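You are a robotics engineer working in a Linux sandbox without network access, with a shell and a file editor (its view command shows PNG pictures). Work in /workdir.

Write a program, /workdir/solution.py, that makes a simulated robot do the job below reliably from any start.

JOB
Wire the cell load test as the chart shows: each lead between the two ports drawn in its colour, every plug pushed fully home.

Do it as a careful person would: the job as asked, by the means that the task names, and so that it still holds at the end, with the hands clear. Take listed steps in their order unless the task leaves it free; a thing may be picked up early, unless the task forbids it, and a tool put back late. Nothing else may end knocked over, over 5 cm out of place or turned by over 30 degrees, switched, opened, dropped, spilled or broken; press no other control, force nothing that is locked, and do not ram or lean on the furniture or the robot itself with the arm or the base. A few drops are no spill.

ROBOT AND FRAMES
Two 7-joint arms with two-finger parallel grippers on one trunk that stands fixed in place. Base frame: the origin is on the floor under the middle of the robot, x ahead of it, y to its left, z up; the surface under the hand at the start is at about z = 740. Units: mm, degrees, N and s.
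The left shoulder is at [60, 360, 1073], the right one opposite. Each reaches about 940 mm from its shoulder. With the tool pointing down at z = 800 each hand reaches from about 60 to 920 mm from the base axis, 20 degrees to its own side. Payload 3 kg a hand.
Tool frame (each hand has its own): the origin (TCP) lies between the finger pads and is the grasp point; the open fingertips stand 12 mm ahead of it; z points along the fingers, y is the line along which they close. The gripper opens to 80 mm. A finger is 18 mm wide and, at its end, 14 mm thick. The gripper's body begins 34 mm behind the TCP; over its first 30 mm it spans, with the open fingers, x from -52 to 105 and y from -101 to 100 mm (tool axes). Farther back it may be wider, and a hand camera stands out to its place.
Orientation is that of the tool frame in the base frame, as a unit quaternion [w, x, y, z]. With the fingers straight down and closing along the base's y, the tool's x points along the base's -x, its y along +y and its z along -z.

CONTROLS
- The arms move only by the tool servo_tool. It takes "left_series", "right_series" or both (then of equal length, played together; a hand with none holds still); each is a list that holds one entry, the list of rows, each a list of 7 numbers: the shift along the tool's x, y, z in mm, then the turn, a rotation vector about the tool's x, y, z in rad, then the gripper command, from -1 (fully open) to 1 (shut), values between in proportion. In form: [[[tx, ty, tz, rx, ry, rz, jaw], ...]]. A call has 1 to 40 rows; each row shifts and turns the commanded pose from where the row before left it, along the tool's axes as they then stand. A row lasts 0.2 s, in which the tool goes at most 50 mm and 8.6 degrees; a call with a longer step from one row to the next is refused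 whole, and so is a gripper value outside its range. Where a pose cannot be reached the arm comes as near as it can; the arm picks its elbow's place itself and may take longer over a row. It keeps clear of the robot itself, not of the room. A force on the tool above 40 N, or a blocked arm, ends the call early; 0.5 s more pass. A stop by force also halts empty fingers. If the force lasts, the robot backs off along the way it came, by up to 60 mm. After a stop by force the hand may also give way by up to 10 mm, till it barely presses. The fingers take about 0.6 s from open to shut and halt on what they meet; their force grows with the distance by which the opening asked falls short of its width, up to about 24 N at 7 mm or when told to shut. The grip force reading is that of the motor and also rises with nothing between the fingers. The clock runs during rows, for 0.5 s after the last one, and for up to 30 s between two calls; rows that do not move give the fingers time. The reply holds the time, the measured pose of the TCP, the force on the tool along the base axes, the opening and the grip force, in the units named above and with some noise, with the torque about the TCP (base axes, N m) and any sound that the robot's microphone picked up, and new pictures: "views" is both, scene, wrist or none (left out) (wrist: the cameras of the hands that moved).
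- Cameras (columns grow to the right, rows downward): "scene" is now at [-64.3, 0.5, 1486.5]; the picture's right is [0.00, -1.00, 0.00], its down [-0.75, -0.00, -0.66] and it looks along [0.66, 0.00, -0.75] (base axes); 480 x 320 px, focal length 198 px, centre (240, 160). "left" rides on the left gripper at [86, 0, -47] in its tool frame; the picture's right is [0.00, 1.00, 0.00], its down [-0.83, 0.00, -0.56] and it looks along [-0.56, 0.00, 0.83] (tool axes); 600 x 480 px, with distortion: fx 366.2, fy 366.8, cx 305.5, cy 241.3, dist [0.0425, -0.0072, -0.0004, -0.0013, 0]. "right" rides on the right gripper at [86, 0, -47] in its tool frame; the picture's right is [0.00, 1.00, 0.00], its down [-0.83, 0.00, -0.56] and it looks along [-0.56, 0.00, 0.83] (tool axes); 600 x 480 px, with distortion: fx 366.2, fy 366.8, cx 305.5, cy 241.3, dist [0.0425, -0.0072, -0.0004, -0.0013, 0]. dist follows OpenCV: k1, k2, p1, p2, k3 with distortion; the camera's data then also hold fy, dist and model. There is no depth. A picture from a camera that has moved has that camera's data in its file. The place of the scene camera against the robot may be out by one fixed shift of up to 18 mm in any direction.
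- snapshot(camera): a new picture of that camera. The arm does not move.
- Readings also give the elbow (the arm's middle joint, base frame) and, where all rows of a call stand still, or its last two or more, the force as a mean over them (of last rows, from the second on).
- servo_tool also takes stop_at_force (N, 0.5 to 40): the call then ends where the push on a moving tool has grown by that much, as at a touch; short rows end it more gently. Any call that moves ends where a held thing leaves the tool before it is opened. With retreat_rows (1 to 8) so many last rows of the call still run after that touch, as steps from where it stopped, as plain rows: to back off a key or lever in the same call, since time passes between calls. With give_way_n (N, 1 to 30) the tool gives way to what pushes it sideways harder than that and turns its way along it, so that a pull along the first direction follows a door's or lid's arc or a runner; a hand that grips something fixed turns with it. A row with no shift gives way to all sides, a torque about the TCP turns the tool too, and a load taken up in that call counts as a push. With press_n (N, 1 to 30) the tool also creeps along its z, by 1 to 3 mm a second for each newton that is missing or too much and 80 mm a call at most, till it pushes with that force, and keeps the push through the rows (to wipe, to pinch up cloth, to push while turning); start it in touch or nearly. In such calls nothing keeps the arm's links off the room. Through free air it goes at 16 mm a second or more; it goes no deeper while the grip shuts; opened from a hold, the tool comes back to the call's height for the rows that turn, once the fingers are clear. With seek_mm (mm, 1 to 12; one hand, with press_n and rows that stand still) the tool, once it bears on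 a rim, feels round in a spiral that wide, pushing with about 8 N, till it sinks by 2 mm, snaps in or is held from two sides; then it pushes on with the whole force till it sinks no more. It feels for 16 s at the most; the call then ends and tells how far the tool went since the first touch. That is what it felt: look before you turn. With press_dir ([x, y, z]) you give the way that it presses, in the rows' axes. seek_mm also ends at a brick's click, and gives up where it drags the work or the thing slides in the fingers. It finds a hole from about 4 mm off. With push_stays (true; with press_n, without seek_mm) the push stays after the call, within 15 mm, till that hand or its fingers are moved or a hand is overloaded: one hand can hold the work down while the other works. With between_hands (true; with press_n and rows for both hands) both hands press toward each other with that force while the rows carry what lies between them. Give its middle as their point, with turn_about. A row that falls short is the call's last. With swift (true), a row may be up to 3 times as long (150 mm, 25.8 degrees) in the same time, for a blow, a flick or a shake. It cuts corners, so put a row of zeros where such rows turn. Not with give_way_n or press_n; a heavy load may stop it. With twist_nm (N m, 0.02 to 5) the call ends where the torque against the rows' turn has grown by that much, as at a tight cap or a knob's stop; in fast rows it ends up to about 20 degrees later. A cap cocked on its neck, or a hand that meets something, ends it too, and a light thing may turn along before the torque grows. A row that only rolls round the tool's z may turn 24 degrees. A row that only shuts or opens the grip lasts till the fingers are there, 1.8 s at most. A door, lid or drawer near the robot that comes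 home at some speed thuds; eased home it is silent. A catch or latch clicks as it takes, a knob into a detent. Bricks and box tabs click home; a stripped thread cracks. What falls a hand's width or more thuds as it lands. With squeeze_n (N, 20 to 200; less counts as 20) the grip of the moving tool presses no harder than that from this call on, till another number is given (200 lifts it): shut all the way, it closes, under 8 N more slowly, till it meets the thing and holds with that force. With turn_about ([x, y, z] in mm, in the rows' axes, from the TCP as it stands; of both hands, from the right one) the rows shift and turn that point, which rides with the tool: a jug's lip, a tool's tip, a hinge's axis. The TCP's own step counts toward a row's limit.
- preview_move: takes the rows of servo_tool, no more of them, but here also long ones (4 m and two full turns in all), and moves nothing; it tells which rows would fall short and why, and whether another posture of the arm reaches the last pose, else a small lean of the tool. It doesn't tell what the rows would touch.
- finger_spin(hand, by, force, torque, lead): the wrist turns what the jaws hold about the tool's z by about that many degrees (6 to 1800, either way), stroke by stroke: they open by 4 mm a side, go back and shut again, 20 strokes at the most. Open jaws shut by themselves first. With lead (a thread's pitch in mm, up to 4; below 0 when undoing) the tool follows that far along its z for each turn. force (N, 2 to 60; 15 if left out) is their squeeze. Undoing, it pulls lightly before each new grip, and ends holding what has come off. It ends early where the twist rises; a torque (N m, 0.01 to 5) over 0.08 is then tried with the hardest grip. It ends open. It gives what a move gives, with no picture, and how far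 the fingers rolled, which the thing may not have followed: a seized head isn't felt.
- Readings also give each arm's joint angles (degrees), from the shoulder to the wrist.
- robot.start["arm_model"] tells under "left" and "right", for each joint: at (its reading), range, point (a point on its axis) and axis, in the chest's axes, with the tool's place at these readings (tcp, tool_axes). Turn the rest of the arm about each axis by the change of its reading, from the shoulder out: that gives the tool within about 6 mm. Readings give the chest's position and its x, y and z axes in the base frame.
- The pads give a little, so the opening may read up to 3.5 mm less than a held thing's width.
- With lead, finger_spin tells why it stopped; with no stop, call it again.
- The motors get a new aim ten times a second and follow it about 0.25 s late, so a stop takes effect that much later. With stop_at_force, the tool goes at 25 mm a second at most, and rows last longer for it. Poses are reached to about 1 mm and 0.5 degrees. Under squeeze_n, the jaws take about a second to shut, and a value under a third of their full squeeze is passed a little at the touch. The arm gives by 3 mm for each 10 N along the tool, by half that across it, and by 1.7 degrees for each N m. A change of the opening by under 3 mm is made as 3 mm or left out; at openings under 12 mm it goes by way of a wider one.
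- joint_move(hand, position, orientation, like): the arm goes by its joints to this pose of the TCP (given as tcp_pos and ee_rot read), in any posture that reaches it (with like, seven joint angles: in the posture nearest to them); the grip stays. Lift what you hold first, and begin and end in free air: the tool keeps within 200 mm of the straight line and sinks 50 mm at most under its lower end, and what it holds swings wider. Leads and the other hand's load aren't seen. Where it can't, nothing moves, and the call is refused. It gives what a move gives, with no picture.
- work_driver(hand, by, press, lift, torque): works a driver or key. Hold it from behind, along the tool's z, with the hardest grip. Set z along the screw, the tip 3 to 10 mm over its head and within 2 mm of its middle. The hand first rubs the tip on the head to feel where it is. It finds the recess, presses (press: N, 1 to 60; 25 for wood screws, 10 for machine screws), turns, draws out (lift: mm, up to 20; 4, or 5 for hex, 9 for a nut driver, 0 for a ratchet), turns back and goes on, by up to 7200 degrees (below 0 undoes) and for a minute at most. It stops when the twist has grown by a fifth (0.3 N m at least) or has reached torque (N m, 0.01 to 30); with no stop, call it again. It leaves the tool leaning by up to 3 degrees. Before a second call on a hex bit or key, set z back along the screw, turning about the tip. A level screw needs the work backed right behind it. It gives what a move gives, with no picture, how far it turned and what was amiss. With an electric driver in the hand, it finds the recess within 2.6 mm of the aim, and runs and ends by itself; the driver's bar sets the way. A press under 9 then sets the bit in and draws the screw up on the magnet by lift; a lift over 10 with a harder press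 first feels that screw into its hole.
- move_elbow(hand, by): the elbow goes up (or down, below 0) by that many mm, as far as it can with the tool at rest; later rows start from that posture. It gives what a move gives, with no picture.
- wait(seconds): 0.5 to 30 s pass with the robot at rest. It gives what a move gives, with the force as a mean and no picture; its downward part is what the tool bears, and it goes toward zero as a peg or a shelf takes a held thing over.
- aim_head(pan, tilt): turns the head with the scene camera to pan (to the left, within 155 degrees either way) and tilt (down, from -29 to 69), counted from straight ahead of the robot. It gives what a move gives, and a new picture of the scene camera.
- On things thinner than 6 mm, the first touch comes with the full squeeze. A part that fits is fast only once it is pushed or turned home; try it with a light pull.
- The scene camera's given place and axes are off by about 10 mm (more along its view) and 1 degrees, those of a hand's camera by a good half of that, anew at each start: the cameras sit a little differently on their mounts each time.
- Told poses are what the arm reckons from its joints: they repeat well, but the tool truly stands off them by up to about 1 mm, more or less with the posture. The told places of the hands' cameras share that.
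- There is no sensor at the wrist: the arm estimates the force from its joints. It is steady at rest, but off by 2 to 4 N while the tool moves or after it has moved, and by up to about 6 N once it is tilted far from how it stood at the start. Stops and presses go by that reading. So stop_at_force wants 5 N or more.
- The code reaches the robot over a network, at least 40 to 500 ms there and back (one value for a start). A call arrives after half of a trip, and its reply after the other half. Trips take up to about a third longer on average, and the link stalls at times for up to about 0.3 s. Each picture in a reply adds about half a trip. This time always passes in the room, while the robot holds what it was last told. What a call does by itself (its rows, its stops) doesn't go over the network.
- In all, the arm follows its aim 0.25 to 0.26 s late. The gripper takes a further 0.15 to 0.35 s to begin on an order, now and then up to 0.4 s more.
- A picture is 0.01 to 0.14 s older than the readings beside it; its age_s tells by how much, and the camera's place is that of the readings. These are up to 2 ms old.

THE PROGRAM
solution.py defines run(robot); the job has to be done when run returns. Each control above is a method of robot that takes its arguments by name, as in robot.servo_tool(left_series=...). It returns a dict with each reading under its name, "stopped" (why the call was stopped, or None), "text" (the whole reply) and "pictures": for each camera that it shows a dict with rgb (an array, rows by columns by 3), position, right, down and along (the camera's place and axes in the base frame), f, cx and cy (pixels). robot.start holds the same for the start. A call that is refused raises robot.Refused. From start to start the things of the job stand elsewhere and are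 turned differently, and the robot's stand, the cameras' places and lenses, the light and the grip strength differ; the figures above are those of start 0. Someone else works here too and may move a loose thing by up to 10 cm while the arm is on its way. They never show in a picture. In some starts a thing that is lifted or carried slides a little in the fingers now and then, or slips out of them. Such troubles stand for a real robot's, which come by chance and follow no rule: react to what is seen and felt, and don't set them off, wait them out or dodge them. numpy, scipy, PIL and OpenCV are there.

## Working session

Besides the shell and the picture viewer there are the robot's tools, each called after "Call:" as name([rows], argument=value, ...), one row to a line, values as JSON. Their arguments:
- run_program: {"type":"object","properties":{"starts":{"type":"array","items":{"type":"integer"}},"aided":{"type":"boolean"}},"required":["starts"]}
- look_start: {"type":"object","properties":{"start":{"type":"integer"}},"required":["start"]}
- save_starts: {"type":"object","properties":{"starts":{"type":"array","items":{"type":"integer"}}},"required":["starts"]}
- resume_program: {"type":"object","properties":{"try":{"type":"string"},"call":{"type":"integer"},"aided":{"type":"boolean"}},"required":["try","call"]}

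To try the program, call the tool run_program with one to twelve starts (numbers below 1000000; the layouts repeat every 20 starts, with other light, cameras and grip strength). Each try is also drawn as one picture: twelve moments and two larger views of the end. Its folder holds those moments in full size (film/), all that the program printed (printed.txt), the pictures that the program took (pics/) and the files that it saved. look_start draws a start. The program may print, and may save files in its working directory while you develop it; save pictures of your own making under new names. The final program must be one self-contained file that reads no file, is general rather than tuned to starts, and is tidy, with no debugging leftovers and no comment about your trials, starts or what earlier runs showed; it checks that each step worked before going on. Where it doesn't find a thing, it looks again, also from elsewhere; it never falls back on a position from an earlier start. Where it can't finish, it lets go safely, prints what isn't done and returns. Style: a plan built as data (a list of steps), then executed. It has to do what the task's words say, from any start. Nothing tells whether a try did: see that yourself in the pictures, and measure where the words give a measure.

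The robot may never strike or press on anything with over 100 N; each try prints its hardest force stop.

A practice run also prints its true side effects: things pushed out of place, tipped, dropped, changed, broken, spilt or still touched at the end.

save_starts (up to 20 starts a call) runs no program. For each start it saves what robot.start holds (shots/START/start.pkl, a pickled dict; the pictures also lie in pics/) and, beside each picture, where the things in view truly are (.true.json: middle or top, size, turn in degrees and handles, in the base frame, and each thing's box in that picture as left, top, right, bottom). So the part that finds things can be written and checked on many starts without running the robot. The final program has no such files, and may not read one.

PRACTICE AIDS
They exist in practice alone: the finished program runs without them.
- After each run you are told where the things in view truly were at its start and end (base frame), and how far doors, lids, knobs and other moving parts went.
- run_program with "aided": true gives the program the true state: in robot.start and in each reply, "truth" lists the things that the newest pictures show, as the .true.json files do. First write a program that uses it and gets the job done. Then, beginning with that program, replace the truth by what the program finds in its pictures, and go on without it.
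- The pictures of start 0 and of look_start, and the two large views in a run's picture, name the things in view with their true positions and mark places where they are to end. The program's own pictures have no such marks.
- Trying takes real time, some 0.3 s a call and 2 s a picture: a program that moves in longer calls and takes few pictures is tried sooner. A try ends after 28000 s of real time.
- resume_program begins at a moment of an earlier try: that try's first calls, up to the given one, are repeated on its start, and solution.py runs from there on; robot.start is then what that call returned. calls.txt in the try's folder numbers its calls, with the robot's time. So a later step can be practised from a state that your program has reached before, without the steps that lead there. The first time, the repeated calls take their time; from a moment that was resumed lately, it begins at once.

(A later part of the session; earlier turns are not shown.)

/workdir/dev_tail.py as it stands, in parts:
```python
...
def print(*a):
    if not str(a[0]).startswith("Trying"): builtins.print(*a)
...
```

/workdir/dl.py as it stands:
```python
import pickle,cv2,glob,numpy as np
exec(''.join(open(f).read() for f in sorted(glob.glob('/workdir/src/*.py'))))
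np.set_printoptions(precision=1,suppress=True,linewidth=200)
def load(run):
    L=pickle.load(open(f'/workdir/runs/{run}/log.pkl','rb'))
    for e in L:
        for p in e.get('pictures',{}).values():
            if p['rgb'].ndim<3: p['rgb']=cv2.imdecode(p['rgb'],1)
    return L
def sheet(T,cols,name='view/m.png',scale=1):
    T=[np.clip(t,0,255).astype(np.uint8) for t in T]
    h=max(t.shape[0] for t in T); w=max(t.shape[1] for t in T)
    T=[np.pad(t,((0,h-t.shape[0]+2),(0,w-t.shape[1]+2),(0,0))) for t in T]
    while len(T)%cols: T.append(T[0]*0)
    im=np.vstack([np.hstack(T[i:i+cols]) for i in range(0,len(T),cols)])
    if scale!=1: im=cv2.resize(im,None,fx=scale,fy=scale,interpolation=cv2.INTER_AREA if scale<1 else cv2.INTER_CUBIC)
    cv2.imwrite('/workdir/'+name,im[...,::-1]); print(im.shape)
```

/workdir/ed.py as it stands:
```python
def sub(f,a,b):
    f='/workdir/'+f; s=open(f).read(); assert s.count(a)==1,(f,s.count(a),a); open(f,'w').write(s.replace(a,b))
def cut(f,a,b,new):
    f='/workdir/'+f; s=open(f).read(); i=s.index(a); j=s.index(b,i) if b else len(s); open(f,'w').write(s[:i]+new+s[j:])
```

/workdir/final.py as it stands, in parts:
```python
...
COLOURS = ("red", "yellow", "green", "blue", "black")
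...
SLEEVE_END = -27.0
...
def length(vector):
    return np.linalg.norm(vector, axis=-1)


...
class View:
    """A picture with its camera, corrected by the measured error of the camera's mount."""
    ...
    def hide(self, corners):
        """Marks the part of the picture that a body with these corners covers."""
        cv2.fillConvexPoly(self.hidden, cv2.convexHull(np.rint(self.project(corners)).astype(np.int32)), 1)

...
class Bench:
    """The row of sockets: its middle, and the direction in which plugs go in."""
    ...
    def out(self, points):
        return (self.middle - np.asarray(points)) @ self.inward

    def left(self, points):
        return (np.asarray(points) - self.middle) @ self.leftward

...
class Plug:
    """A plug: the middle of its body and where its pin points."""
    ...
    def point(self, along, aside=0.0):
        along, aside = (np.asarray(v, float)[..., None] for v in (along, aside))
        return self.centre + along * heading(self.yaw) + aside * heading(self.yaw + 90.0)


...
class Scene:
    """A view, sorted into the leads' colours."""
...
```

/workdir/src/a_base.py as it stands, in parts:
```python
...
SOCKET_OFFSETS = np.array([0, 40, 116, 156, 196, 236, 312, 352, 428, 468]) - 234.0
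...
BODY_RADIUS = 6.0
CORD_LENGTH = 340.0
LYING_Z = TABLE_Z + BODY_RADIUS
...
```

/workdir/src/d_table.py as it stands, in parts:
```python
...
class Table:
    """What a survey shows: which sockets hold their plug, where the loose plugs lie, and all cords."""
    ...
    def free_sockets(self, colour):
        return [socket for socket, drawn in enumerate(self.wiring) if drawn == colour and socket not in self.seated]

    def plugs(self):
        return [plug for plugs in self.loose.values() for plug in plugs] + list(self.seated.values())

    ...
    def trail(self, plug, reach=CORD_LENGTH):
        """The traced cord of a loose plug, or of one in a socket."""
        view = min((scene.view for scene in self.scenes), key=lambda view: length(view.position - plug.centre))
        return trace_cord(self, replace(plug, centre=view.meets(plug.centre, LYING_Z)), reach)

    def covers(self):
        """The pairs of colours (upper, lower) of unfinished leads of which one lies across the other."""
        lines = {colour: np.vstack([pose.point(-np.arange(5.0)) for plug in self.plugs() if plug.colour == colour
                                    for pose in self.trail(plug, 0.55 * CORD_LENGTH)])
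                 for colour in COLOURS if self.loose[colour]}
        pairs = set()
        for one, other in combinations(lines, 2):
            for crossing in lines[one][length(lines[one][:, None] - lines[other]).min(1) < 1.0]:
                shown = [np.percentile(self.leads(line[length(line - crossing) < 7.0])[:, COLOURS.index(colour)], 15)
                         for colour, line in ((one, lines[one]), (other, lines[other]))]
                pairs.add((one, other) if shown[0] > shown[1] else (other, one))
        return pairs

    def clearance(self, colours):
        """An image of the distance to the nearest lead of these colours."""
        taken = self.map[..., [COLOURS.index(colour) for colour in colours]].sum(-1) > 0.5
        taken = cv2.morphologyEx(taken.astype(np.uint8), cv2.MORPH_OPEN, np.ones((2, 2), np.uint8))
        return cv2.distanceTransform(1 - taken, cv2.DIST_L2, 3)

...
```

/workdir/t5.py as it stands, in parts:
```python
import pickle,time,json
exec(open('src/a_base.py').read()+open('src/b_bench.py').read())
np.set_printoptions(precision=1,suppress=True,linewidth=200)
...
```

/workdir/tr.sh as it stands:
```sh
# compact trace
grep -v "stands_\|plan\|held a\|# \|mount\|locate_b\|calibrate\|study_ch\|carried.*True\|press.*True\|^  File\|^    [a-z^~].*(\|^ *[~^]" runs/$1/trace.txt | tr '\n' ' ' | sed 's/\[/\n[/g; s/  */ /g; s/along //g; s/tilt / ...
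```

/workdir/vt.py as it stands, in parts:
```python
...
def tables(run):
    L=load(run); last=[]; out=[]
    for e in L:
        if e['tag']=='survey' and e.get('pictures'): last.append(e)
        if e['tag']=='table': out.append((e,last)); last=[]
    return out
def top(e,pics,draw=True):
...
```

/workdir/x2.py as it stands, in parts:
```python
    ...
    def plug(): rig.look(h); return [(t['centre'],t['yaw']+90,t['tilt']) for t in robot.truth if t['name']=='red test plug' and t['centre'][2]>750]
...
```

```bash
cd /workdir && sed -n '/^\[68 /,/^\[152 /p' runs/017_start11/trace.txt | cut -c1-150 | grep -v plan; python3 - <<'E'
from dl import *
L=load('017_start11')
for e in L:
    if 72<e['n']<114 and e.get('ctl')=='servo_tool':
        print(e['n'],e['tag'],'L',np.array(e['left_tcp_pos']).round(),'R',np.array(e['right_tcp_pos']).round(),np.array(e['right_contact_force']).round(),np.array(e['left_contact_force']).round(),np.array(e['right_joint angles']).round() if e['stopped'] else '',(e['stopped'] or '')[:70])
E
```

```text
[68 t=695] plug_in green(94,35,62) 7
     # 75 pick_up the force on the tool changed by as much | None
    grasp r along -2.0 tilt 12.0  clutter 0.2 FIRST w11.1 back10
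     # 76 carry the force on the tool changed by as much | None
    carried (43,-118,-0) False
    held a,s,z [18.   0.9 -9.7] yaw -179.3 tilt 90 w 11.1
     # 78 carry the force on the tool changed by as much | None
    carried green(94,35,62) False
    held a,s,z [18.6  0.7 -9.5] yaw -179.3 tilt 90 w 11.1
   TROUBLE the green lead was held back
     # 83 survey the force on the tool passed its limit a | None
     # 87 survey the force on the tool passed its limit a | None
     # 91 survey the force on the tool passed its limit a | None
   MISSING ['blue']
[94 t=747] shift green(96,33,61) 7
     # 96 pick_up the force on the tool passed its limit a | None
     # 98 reach_down the force on the tool passed its limit a | None
   TROUBLE the hand does not get there
     # 100 let_go the force on the tool passed its limit a | None
     # 101 survey the force on the tool passed its limit a | None
     # 105 survey the force on the tool passed its limit a | None
     # 109 survey the force on the tool passed its limit a | None
   MISSING ['blue']
[112 t=784] shift green(96,33,62) 7
     # 116 reach_down the force on the tool passed its limit a | None
   TROUBLE the hand does not get there
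     # 119 survey the force on the tool passed its limit a | None
     # 123 survey the force on the tool passed its limit a | None
[130 t=822] plug_in blue(100,-252,-8) 3
    grasp r along -2.0 tilt 0.0  clutter 0.0  w10.8 
    carried (42,78,-0) True
    held a,s,z [ 0.5  0.6 -9.3] yaw 0.3 tilt 91 w 10.8
     # 140 plug_in the force on the tool changed by as much | None
     # 141 press it sank and bears again, or is held from | None
    press 24.0 False out 19.6
     # 142 press  | snap
    press 30.0 True out 14.9
[152 t=904] plug_in blue(106,-238,-76) 1
73 reach_down L [ 420.  429. 1049.] R [ 681. -104.  756.] [2. 0. 2.] [-1.  0. -2.]  
74 pick_up L [ 420.  430. 1049.] R [ 681. -104.  756.] [1. 0. 2.] [-1.  0. -2.]  
75 pick_up L [ 420.  430. 1049.] R [ 675. -112.  758.] [ 5.  5. -1.] [-1.  1. -0.] [ 10.  46.  12. 105.   1.  21. -46.] stopped in row 3 (right hand): the force on the tool changed by as muc
76 carry L [ 421.  430. 1049.] R [ 676. -110.  795.] [ 6.  3. -3.] [-0.  1.  0.] [  9.  41.  12. 107.   1.  24. -45.] stopped in row 2 (right hand): the force on the tool changed by as muc
78 carry L [ 421.  430. 1049.] R [ 678. -109.  804.] [ 8.  5. -6.] [0. 0. 0.] [  9.  40.  12. 107.   1.  25. -45.] stopped in row 2 (right hand): the force on the tool changed by as muc
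80 lay_down L [ 420.  430. 1049.] R [ 678. -108.  758.] [ 2.  2. -0.] [-0. -0.  0.]  
81 let_go L [ 420.  430. 1049.] R [ 678. -108.  758.] [2. 2. 0.] [-0.  0.  1.]  
82 let_go L [ 421.  429. 1049.] R [ 682. -107.  834.] [ 18.   5. -17.] [-0.  0.  1.]  
83 survey L [ 421.  429. 1049.] R [ 685. -113.  838.] [ 14.  11. -12.] [-1.  0.  0.] [ 11.  36.  11. 107.   0.  27. -40.] stopped in row 2 (right hand): the force on the tool passed its limit 
84 survey L [ 611.   -2. 1017.] R [ 686. -112.  838.] [ 14.   8. -12.] [-1.  1. -0.]  
87 survey L [ 611.   -2. 1016.] R [ 685. -116.  840.] [ 14.  13. -11.] [-1.  0.  0.] [ 12.  36.   9. 107.   0.  28. -34.] stopped in row 2 (right hand): the force on the tool passed its limit 
88 survey L [593.  52. 985.] R [ 686. -115.  840.] [ 13.  10. -11.] [-2. -1. -1.]  
91 survey L [593.  52. 985.] R [ 688. -123.  839.] [ 15.  12. -14.] [-2. -1. -3.] [ 14.  36.   6. 107.  -0.  28. -29.] stopped in row 2 (right hand): the force on the tool passed its limit 
92 survey L [638.   4. 936.] R [ 688. -122.  838.] [ 14.  10. -13.] [-2.  3.  1.]  
95 pick_up L [ 420.  429. 1052.] R [ 688. -122.  839.] [ 13.  10. -12.] [-1. -0.  2.]  
96 pick_up L [ 421.  428. 1052.] R [ 672. -114.  825.] [17. 15. -9.] [-3. -0. -0.] [ 16.  37.   7. 104.  -5.  36. -33.] stopped in row 3 (right hand): the force on the tool passed its limit 
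98 reach_down L [ 421.  428. 1052.] R [ 665. -115.  806.] [12. 16. -6.] [-1.  0. -2.] [ 15.  39.   7. 105.  -6.  34. -34.] stopped in row 3 (right hand): the force on the tool passed its limit 
99 let_go L [ 421.  428. 1053.] R [ 668. -108.  808.] [ 6.  4. -2.] [-1.  0. -1.]  
100 let_go L [ 421.  428. 1053.] R [ 674. -109.  826.] [ 9.  6. -5.] [-1.  0. -1.] [ 16.  38.   7. 104.  -6.  36. -34.] stopped in row 3 (right hand): the force on the tool passed its limit 
101 survey L [ 421.  428. 1053.] R [ 681. -113.  835.] [10.  7. -6.] [-3. -1. -1.] [ 16.  37.   6. 102.  -4.  37. -28.] stopped in row 3 (right hand): the force on the tool passed its limit 
102 survey L [ 584.   62. 1022.] R [ 682. -112.  833.] [ 8.  5. -5.] [-0. -1. -0.]  
105 survey L [ 584.   62. 1021.] R [ 688. -122.  836.] [10.  7. -6.] [-1. -0. -0.] [ 17.  38.   4. 101.  -4.  39. -24.] stopped in row 2 (right hand): the force on the tool passed its limit 
106 survey L [ 585.   62. 1020.] R [ 689. -121.  835.] [10.  6. -6.] [ 0. -0. -1.]  
109 survey L [ 585.   62. 1020.] R [ 690. -128.  838.] [ 8.  7. -6.] [ 0. -0. -1.] [ 18.  38.   3. 100.  -3.  40. -18.] stopped in row 3 (right hand): the force on the tool passed its limit 
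110 survey L [ 585.   62. 1020.] R [ 691. -127.  838.] [ 7.  7. -5.] [ 0. -0. -1.]  
113 pick_up L [ 420.  430. 1050.] R [ 691. -127.  838.] [ 7.  8. -8.] [-2.  1. -0.]  
```

View /workdir/runs/017_start11/film.png

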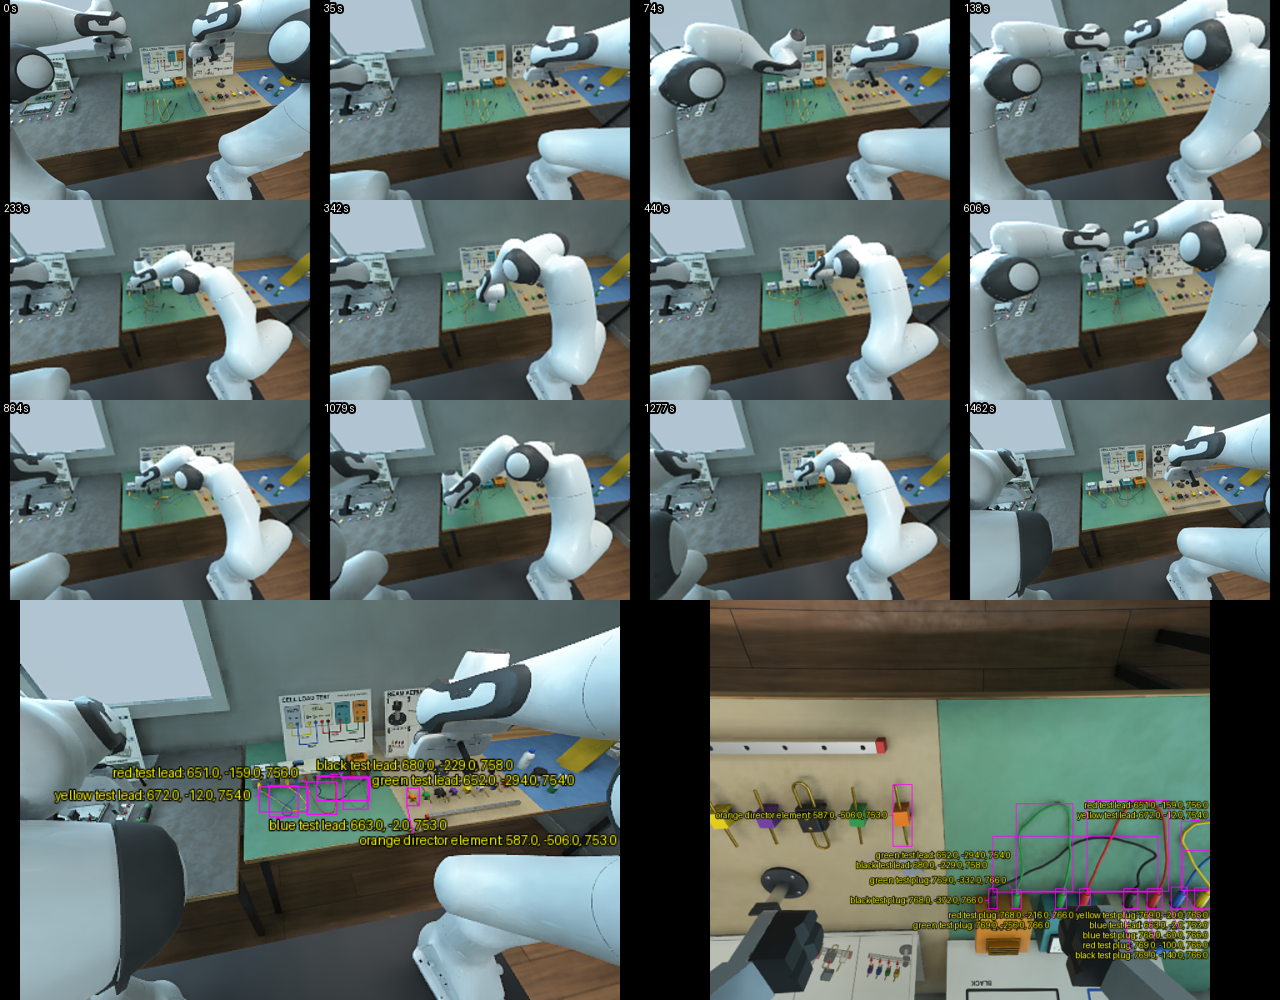

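```bash
cd /workdir && sed -n '/^\[105 /,$p' runs/016_start5/trace.txt | cut -c1-130 | grep -v "plan\|stands_out [ybrg][el][^a]"; grep -m1 plan runs/015_start11/trace.txt; grep -m1 plan runs/015_start5/trace.txt; python3 - <<'E'
from dl import *
from vt import tables,top
L=load('016_start5'); tb=[e for e in L if e['tag']=='table'][0]; B=Bench(*tb['rows']['left'])
for e in L:
    if 112<e['n']<134 and e.get('ctl')=='servo_tool' and e['tag']!='survey':
        print(e['n'],e['tag'],round(float(B.out(e['left_tcp_pos'])),1),round(float(B.left(e['left_tcp_pos'])),1),e['left_tcp_pos'][2],np.array(e['left_contact_force']).round(),e['left_grip_width'],[t['centre'] for t in e.get('truth',[]) if t['name']=='black test plug'])
T=tables('015_start5')[:9]+tables('016_start5')[1:11:2]+tables('016_start5')[-1:]
sheet([top(*t) for t in T],3,scale=.7)
E
```

```text
[105 t=743] plug_in black(117,227,9) 5
    grasp l along -2.0 tilt 0.0  clutter 0.0  w11.0 
    carried (43,-2,0) True
    held a,s,z [ 9.2  8.  -7.9] yaw -89.2 tilt 85 w 11.0
     # 115 plug_in the force on the tool changed by as much | None
     # 116 press it sank and bears again, or is held from | None
    press 24.0 False out 24.8
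    press 30.0 False out 17.6
     # 118 let_go  | snap
[123 t=798] push_home 5
    press 30.0 False out 21.9
[135 t=819] push_home 5
    press 30.0 False out 22.1
[147 t=840] push_home 5
    press 30.0 False out 21.7
[159 t=862] plug_in black(214,231,140) 9
    grasp r along -2.0 tilt 0.0  clutter 0.0  w10.8 
    carried (42,-234,0) True
    held a,s,z [ 2.2 -0.2 -9.7] yaw 0.8 tilt 90 w 10.8
     # 169 plug_in the force on the tool changed by as much | None
     # 170 press it sank and bears again, or is held from | snap
    press 24.0 True out 17.5
    stands_out black None []
    stands_out green 0.0 [-0.1]
    stands_out green 0.5 [0.1]
    stands_out black 1.5 [1.2]
real 389
   plan [('black', 'yellow'), ('red', 'green'), ('yellow', 'black')] sh-gre7 pl-yel0 pl-yel2 pl-bla5 pl-bla9 pl-gre8 pl-gre7 pl-red6 pl-red4 pl-blu3 pl-blu1
   plan [('black', 'blue'), ('blue', 'black'), ('red', 'yellow')] sh-gre8 sh-gre7 pl-yel0 pl-yel2 pl-blu3 pl-blu1 sh-bla5 pl-red6 pl-red4 pl-bla9 pl-bla5 pl-gre8 pl-gre7
114 plug_in 44.2 -1.7 775.1 [ 1. -0. -1.] 11.0 [[639.0, -39.0, 767.0], [453.0, 199.0, 746.0]]
115 plug_in 32.1 -2.1 775.4 [-0.  0. -1.] 11.0 [[652.0, -39.0, 767.0], [453.0, 199.0, 746.0]]
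116 press 24.8 -2.8 776.2 [-1. -1. -0.] 11.0 [[659.0, -40.0, 768.0], [453.0, 199.0, 746.0]]
117 press 17.6 -2.7 773.8 [-17.   4.   1.] 11.0 [[665.0, -40.0, 766.0], [454.0, 199.0, 746.0]]
118 let_go 14.4 -2.5 773.9 [-2.  1. -1.] 20.9 [[668.0, -40.0, 766.0], [454.0, 199.0, 746.0]]
119 let_go 10.3 -2.0 842.1 [ 2. -2. -4.] 20.9 [[668.0, -40.0, 766.0], [454.0, 199.0, 746.0]]
124 do 254.1 466.5 1050.6 [ 3. -2. -1.] 80.1 [[668.0, -40.0, 766.0], [454.0, 199.0, 746.0]]
125 do 253.9 466.1 1050.8 [ 3. -2. -2.] 80.1 [[668.0, -40.0, 766.0], [454.0, 199.0, 746.0]]
126 reach_down 253.6 466.6 1050.5 [ 2. -3. -2.] 80.1 [[668.0, -40.0, 766.0], [454.0, 199.0, 746.0]]
127 reach_down 253.6 466.6 1050.5 [ 2. -2. -2.] 80.1 [[668.0, -40.0, 766.0], [454.0, 199.0, 746.0]]
128 do 253.6 466.6 1050.5 [ 2. -2. -2.] 80.1 [[668.0, -40.0, 766.0], [454.0, 199.0, 746.0]]
129 press 254.4 466.5 1050.9 [ 2. -3. -2.] 80.1 [[669.0, -40.0, 766.0], [454.0, 199.0, 746.0]]
130 let_go 253.6 466.6 1050.5 [ 2. -2. -1.] 80.1 [[668.0, -40.0, 766.0], [454.0, 199.0, 746.0]]
131 let_go 253.6 466.5 1050.7 [ 2. -2. -1.] 80.1 [[668.0, -40.0, 766.0], [454.0, 199.0, 746.0]]
(1320, 1516, 3)
```

View /workdir/view/m.png

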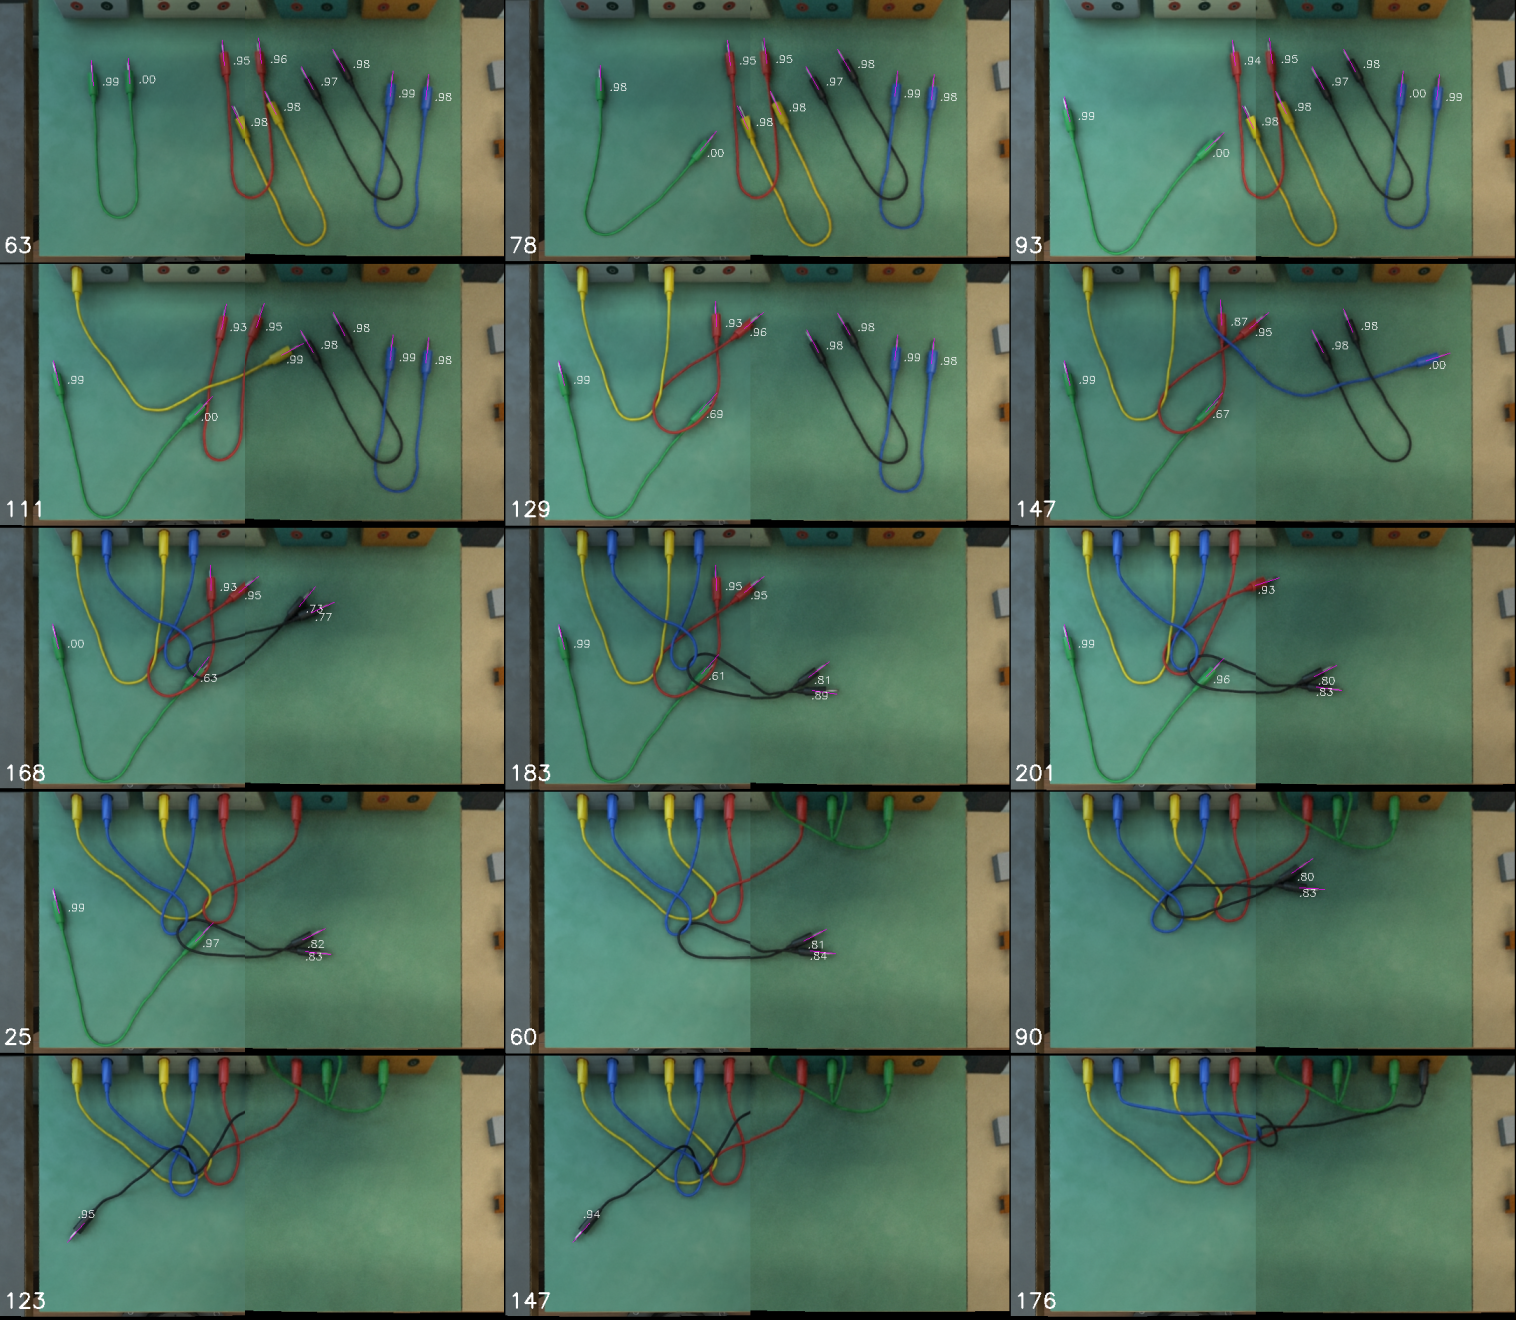

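```bash
cd /workdir && sed -n 1,14p t9.py; cat > t13.py <<'E'
from dl import *
from vt import tables
import sys
W=('yellow','blue','yellow','blue','red','black','red','green','green','black')
def mk(e,pics,L):
    bench=Bench(*e['bench']); sc=[]
    for q in pics:
        h=list(q['pictures'])[0]; v=View(q['pictures'][h],e['mount'][h])
        prev=[x for x in L if x.get('ctl')=='servo_tool' and x['n']<q['n']][-1]
        p=np.array(prev[h+'_tcp_pos']); w,x,y,z=prev[h+'_ee_rot']; R=Rotation.from_quat([x,y,z,w]).as_matrix(); half=prev[h+'_grip_width']/2
        for side in (-1.0, 1.0):
            v.hide(p+np.array([(x, side * (half + y), z) for z, thick in ((14.0, 17.0), (-34.0, 32.0)) for x in (-13.0, 13.0) for y in (-1.5, thick)])@R.T)
        sc.append(Scene(v,bench))
    return Table(sc,bench,W,e['plugged'],[Plug(*s) for s in e['setbacks']])
def tabs(run):
    L=load(run); last=[]
    for e in L:
        if e['tag']=='survey' and e.get('pictures'): last.append(e)
        if e['tag']=='table': yield e,(lambda e=e,last=last: mk(e,last,L)); last=[]
if __name__=='__main__':
  for run in ('015_start13','015_start4'):
    e,f=next(tabs(run)); t=f()
    for c in COLOURS:
        a,b=t.loose[c]; tr=t.trail(a,450); d=[length((p.centre-b.point(SLEEVE_END))[:2]) for p in tr]; print(c,5*int(np.argmin(d)),round(min(d),1),end='; ')
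E
python3 t13.py; nproc
```

```text
from vt import *
import time
W=('yellow','blue','yellow','blue','red','black','red','green','green','black')
def mk(e,pics,setbacks=()):
    bench=Bench(*e['bench']); S=[Scene(View(p,e['mount'][h]),bench) for q in pics for h,p in q['pictures'].items()]
    return Table(S,bench,W,e['plugged'],list(setbacks))
def show(pl): return ' '.join(f'{x.action[:2]}-{x.arguments[0].colour[:3]}{x.arguments[1]}'+(f'({x.cost:.1f})' if x.cost>1.5 else '') for x in pl)+f' = {sum(x.cost for x in pl):.1f}'
if __name__=='__main__':
  for s in [10,11,12,15,17,18]:
    L=load(f'007_start{s}'); pics=[e for e in L if e['tag']=='survey' and e.get('pictures')]
    t=time.time(); tb=mk(dict(bench=L[-1]['bench']['left'],mount=L[-1]['mount'],plugged=[]),pics); t1=time.time(); P=Planner(tb); pl=P.plan()
    print(s,P.covers,show(pl),round(t1-t,1),round(time.time()-t1,1))
  L=load('010_start12'); e0=[e for e in L if e['tag']=='table'][-1]
  for e in L:
red 350 1.0; yellow 350 2.2; green 350 1.2; blue 345 1.6; black 355 1.7; red 350 0.9; yellow 355 0.3; green 350 0.8; blue 350 1.4; black 355 1.2; 2
```

```bash
cd /workdir && python3 - <<'E'
from ed import *
sub('src/a_base.py','CORD_LENGTH = 340.0','CORD_LENGTH = 350.0')
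f='src/d_table.py'
sub(f,'''of unfinished leads of which one lies across the other."""''','''of which one lies across the other."""''')
sub(f,'for colour in COLOURS if self.loose[colour]}','for colour in {plug.colour for plug in self.plugs()}}')
sub(f,'''    def clearance(self''','''    def far_apart(self, one, other):
        """Whether two plugged-in leads would be stretched if they were linked like a chain."""
        first, second = (SOCKET_OFFSETS[[drawn == colour for drawn in self.wiring]] for colour in (one, other))
        return abs(first.mean() - second.mean()) > CORD_LENGTH - 110.0

    def linked(self):
        """The colours of finished leads that are far apart but meet, and so pull at each other."""
        finished = [colour for colour in COLOURS if not self.free_sockets(colour)]
        return {colour for pair in combinations(finished, 2) for colour in pair if self.far_apart(*pair)
                and (self.clearance(pair[:1]) + self.clearance(pair[1:]) < 4.0)[self.bench.out(self.grid) > 50.0].any()}

    def clearance(self''')
E
cat > t14.py <<'E'
from t13 import *
for run in sys.argv[1:]:
    o=[]
    for e,f in tabs(run):
        t=f(); cv=t.covers()
        th={f'{b[:3]}<{a[:3]}'+('!' if len(t.free_sockets(b))==2 else '') for a,b in cv if t.far_apart(a,b) and not t.free_sockets(a) and t.free_sockets(b)}
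        lk=t.linked()
        if th or lk: o.append(f"{e['n']}:{' '.join(sorted(th))}{' L-'+'+'.join(c[:3] for c in lk) if lk else ''}")
    print(run,'; '.join(o),flush=True)
E
(python3 t14.py 015_start{11,5,13,16,19,0} 016_start5 > a.txt &  python3 t14.py 015_start{1,2,3,4} 011_start{10,11,14} > b.txt; wait); cat a.txt b.txt
```

```text
015_start11 136:gre<yel! L-bla+yel; 154:gre<yel L-bla+yel; 172:gre<yel L-bla+yel; 190:gre<yel L-bla+yel; 208:gre<yel L-bla+yel; 226:gre<yel L-bla+yel; 244:gre<yel L-bla+yel; 251:gre<yel L-bla+yel; 260:gre<yel L-bla+yel
015_start5 183:bla<blu!; 201:bla<blu!; 222:bla<blu!; 239:bla<blu!; 256:bla<blu!; 274:bla<blu!; 292:bla<blu; 301:bla<blu; 333:bla<blu bla<yel; 351: L-bla+blu
015_start13 
015_start16 142:bla<yel! gre<yel!; 153:gre<yel!; 168:gre<yel!; 186:bla<yel gre<yel!; 201:gre<yel!
015_start19 
015_start0 
016_start5 25:bla<blu!; 42:bla<blu!; 60:bla<blu!; 75:bla<blu!; 90:bla<blu!; 123:bla<blu; 135:bla<blu; 147:bla<blu; 159:bla<blu; 176: L-bla+blu
015_start1 
015_start2 
015_start3 
015_start4 
011_start10 276:blu<gre
011_start11 96:gre<yel!; 111:bla<yel!; 146:bla<yel!; 163:bla<yel!; 181:bla<yel!; 198:bla<yel!; 215:bla<yel!; 226:bla<yel!; 237:bla<yel!; 248:bla<yel!; 257:bla<yel!; 268:bla<yel!; 279:bla<yel!
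011_start14 
```

```bash
cd /workdir && sh tr.sh 015_start5 | tail -6; python3 - <<'E'
from vt import *
T=tables('015_start5')[-5:]+tables('015_start16')[6:10]
sheet([top(*t) for t in T],3,scale=.7)
E
```

```text
[256 t=623] plug_in green(191,51,13) 7 r -2 0 c0 w10.8 back62 
[274 t=675] plug_in black(207,-39,-39) 5 r -10 0 c0.3 w10.8 press 24 False out 30.9 
[292 t=726] shift black(6,-34,-42) 9 TROUBLE no room for the fingers at the black plug 
[301 t=742] tow black(16,-2,0) 
[316 t=803] plug_in black(231,222,29) 5 l -2 0 c0 w11.4 
[333 t=860] plug_in black(171,20,-105) 9 r -2 0 c0 w10.8 back64 real 743 
(792, 1516, 3)
```

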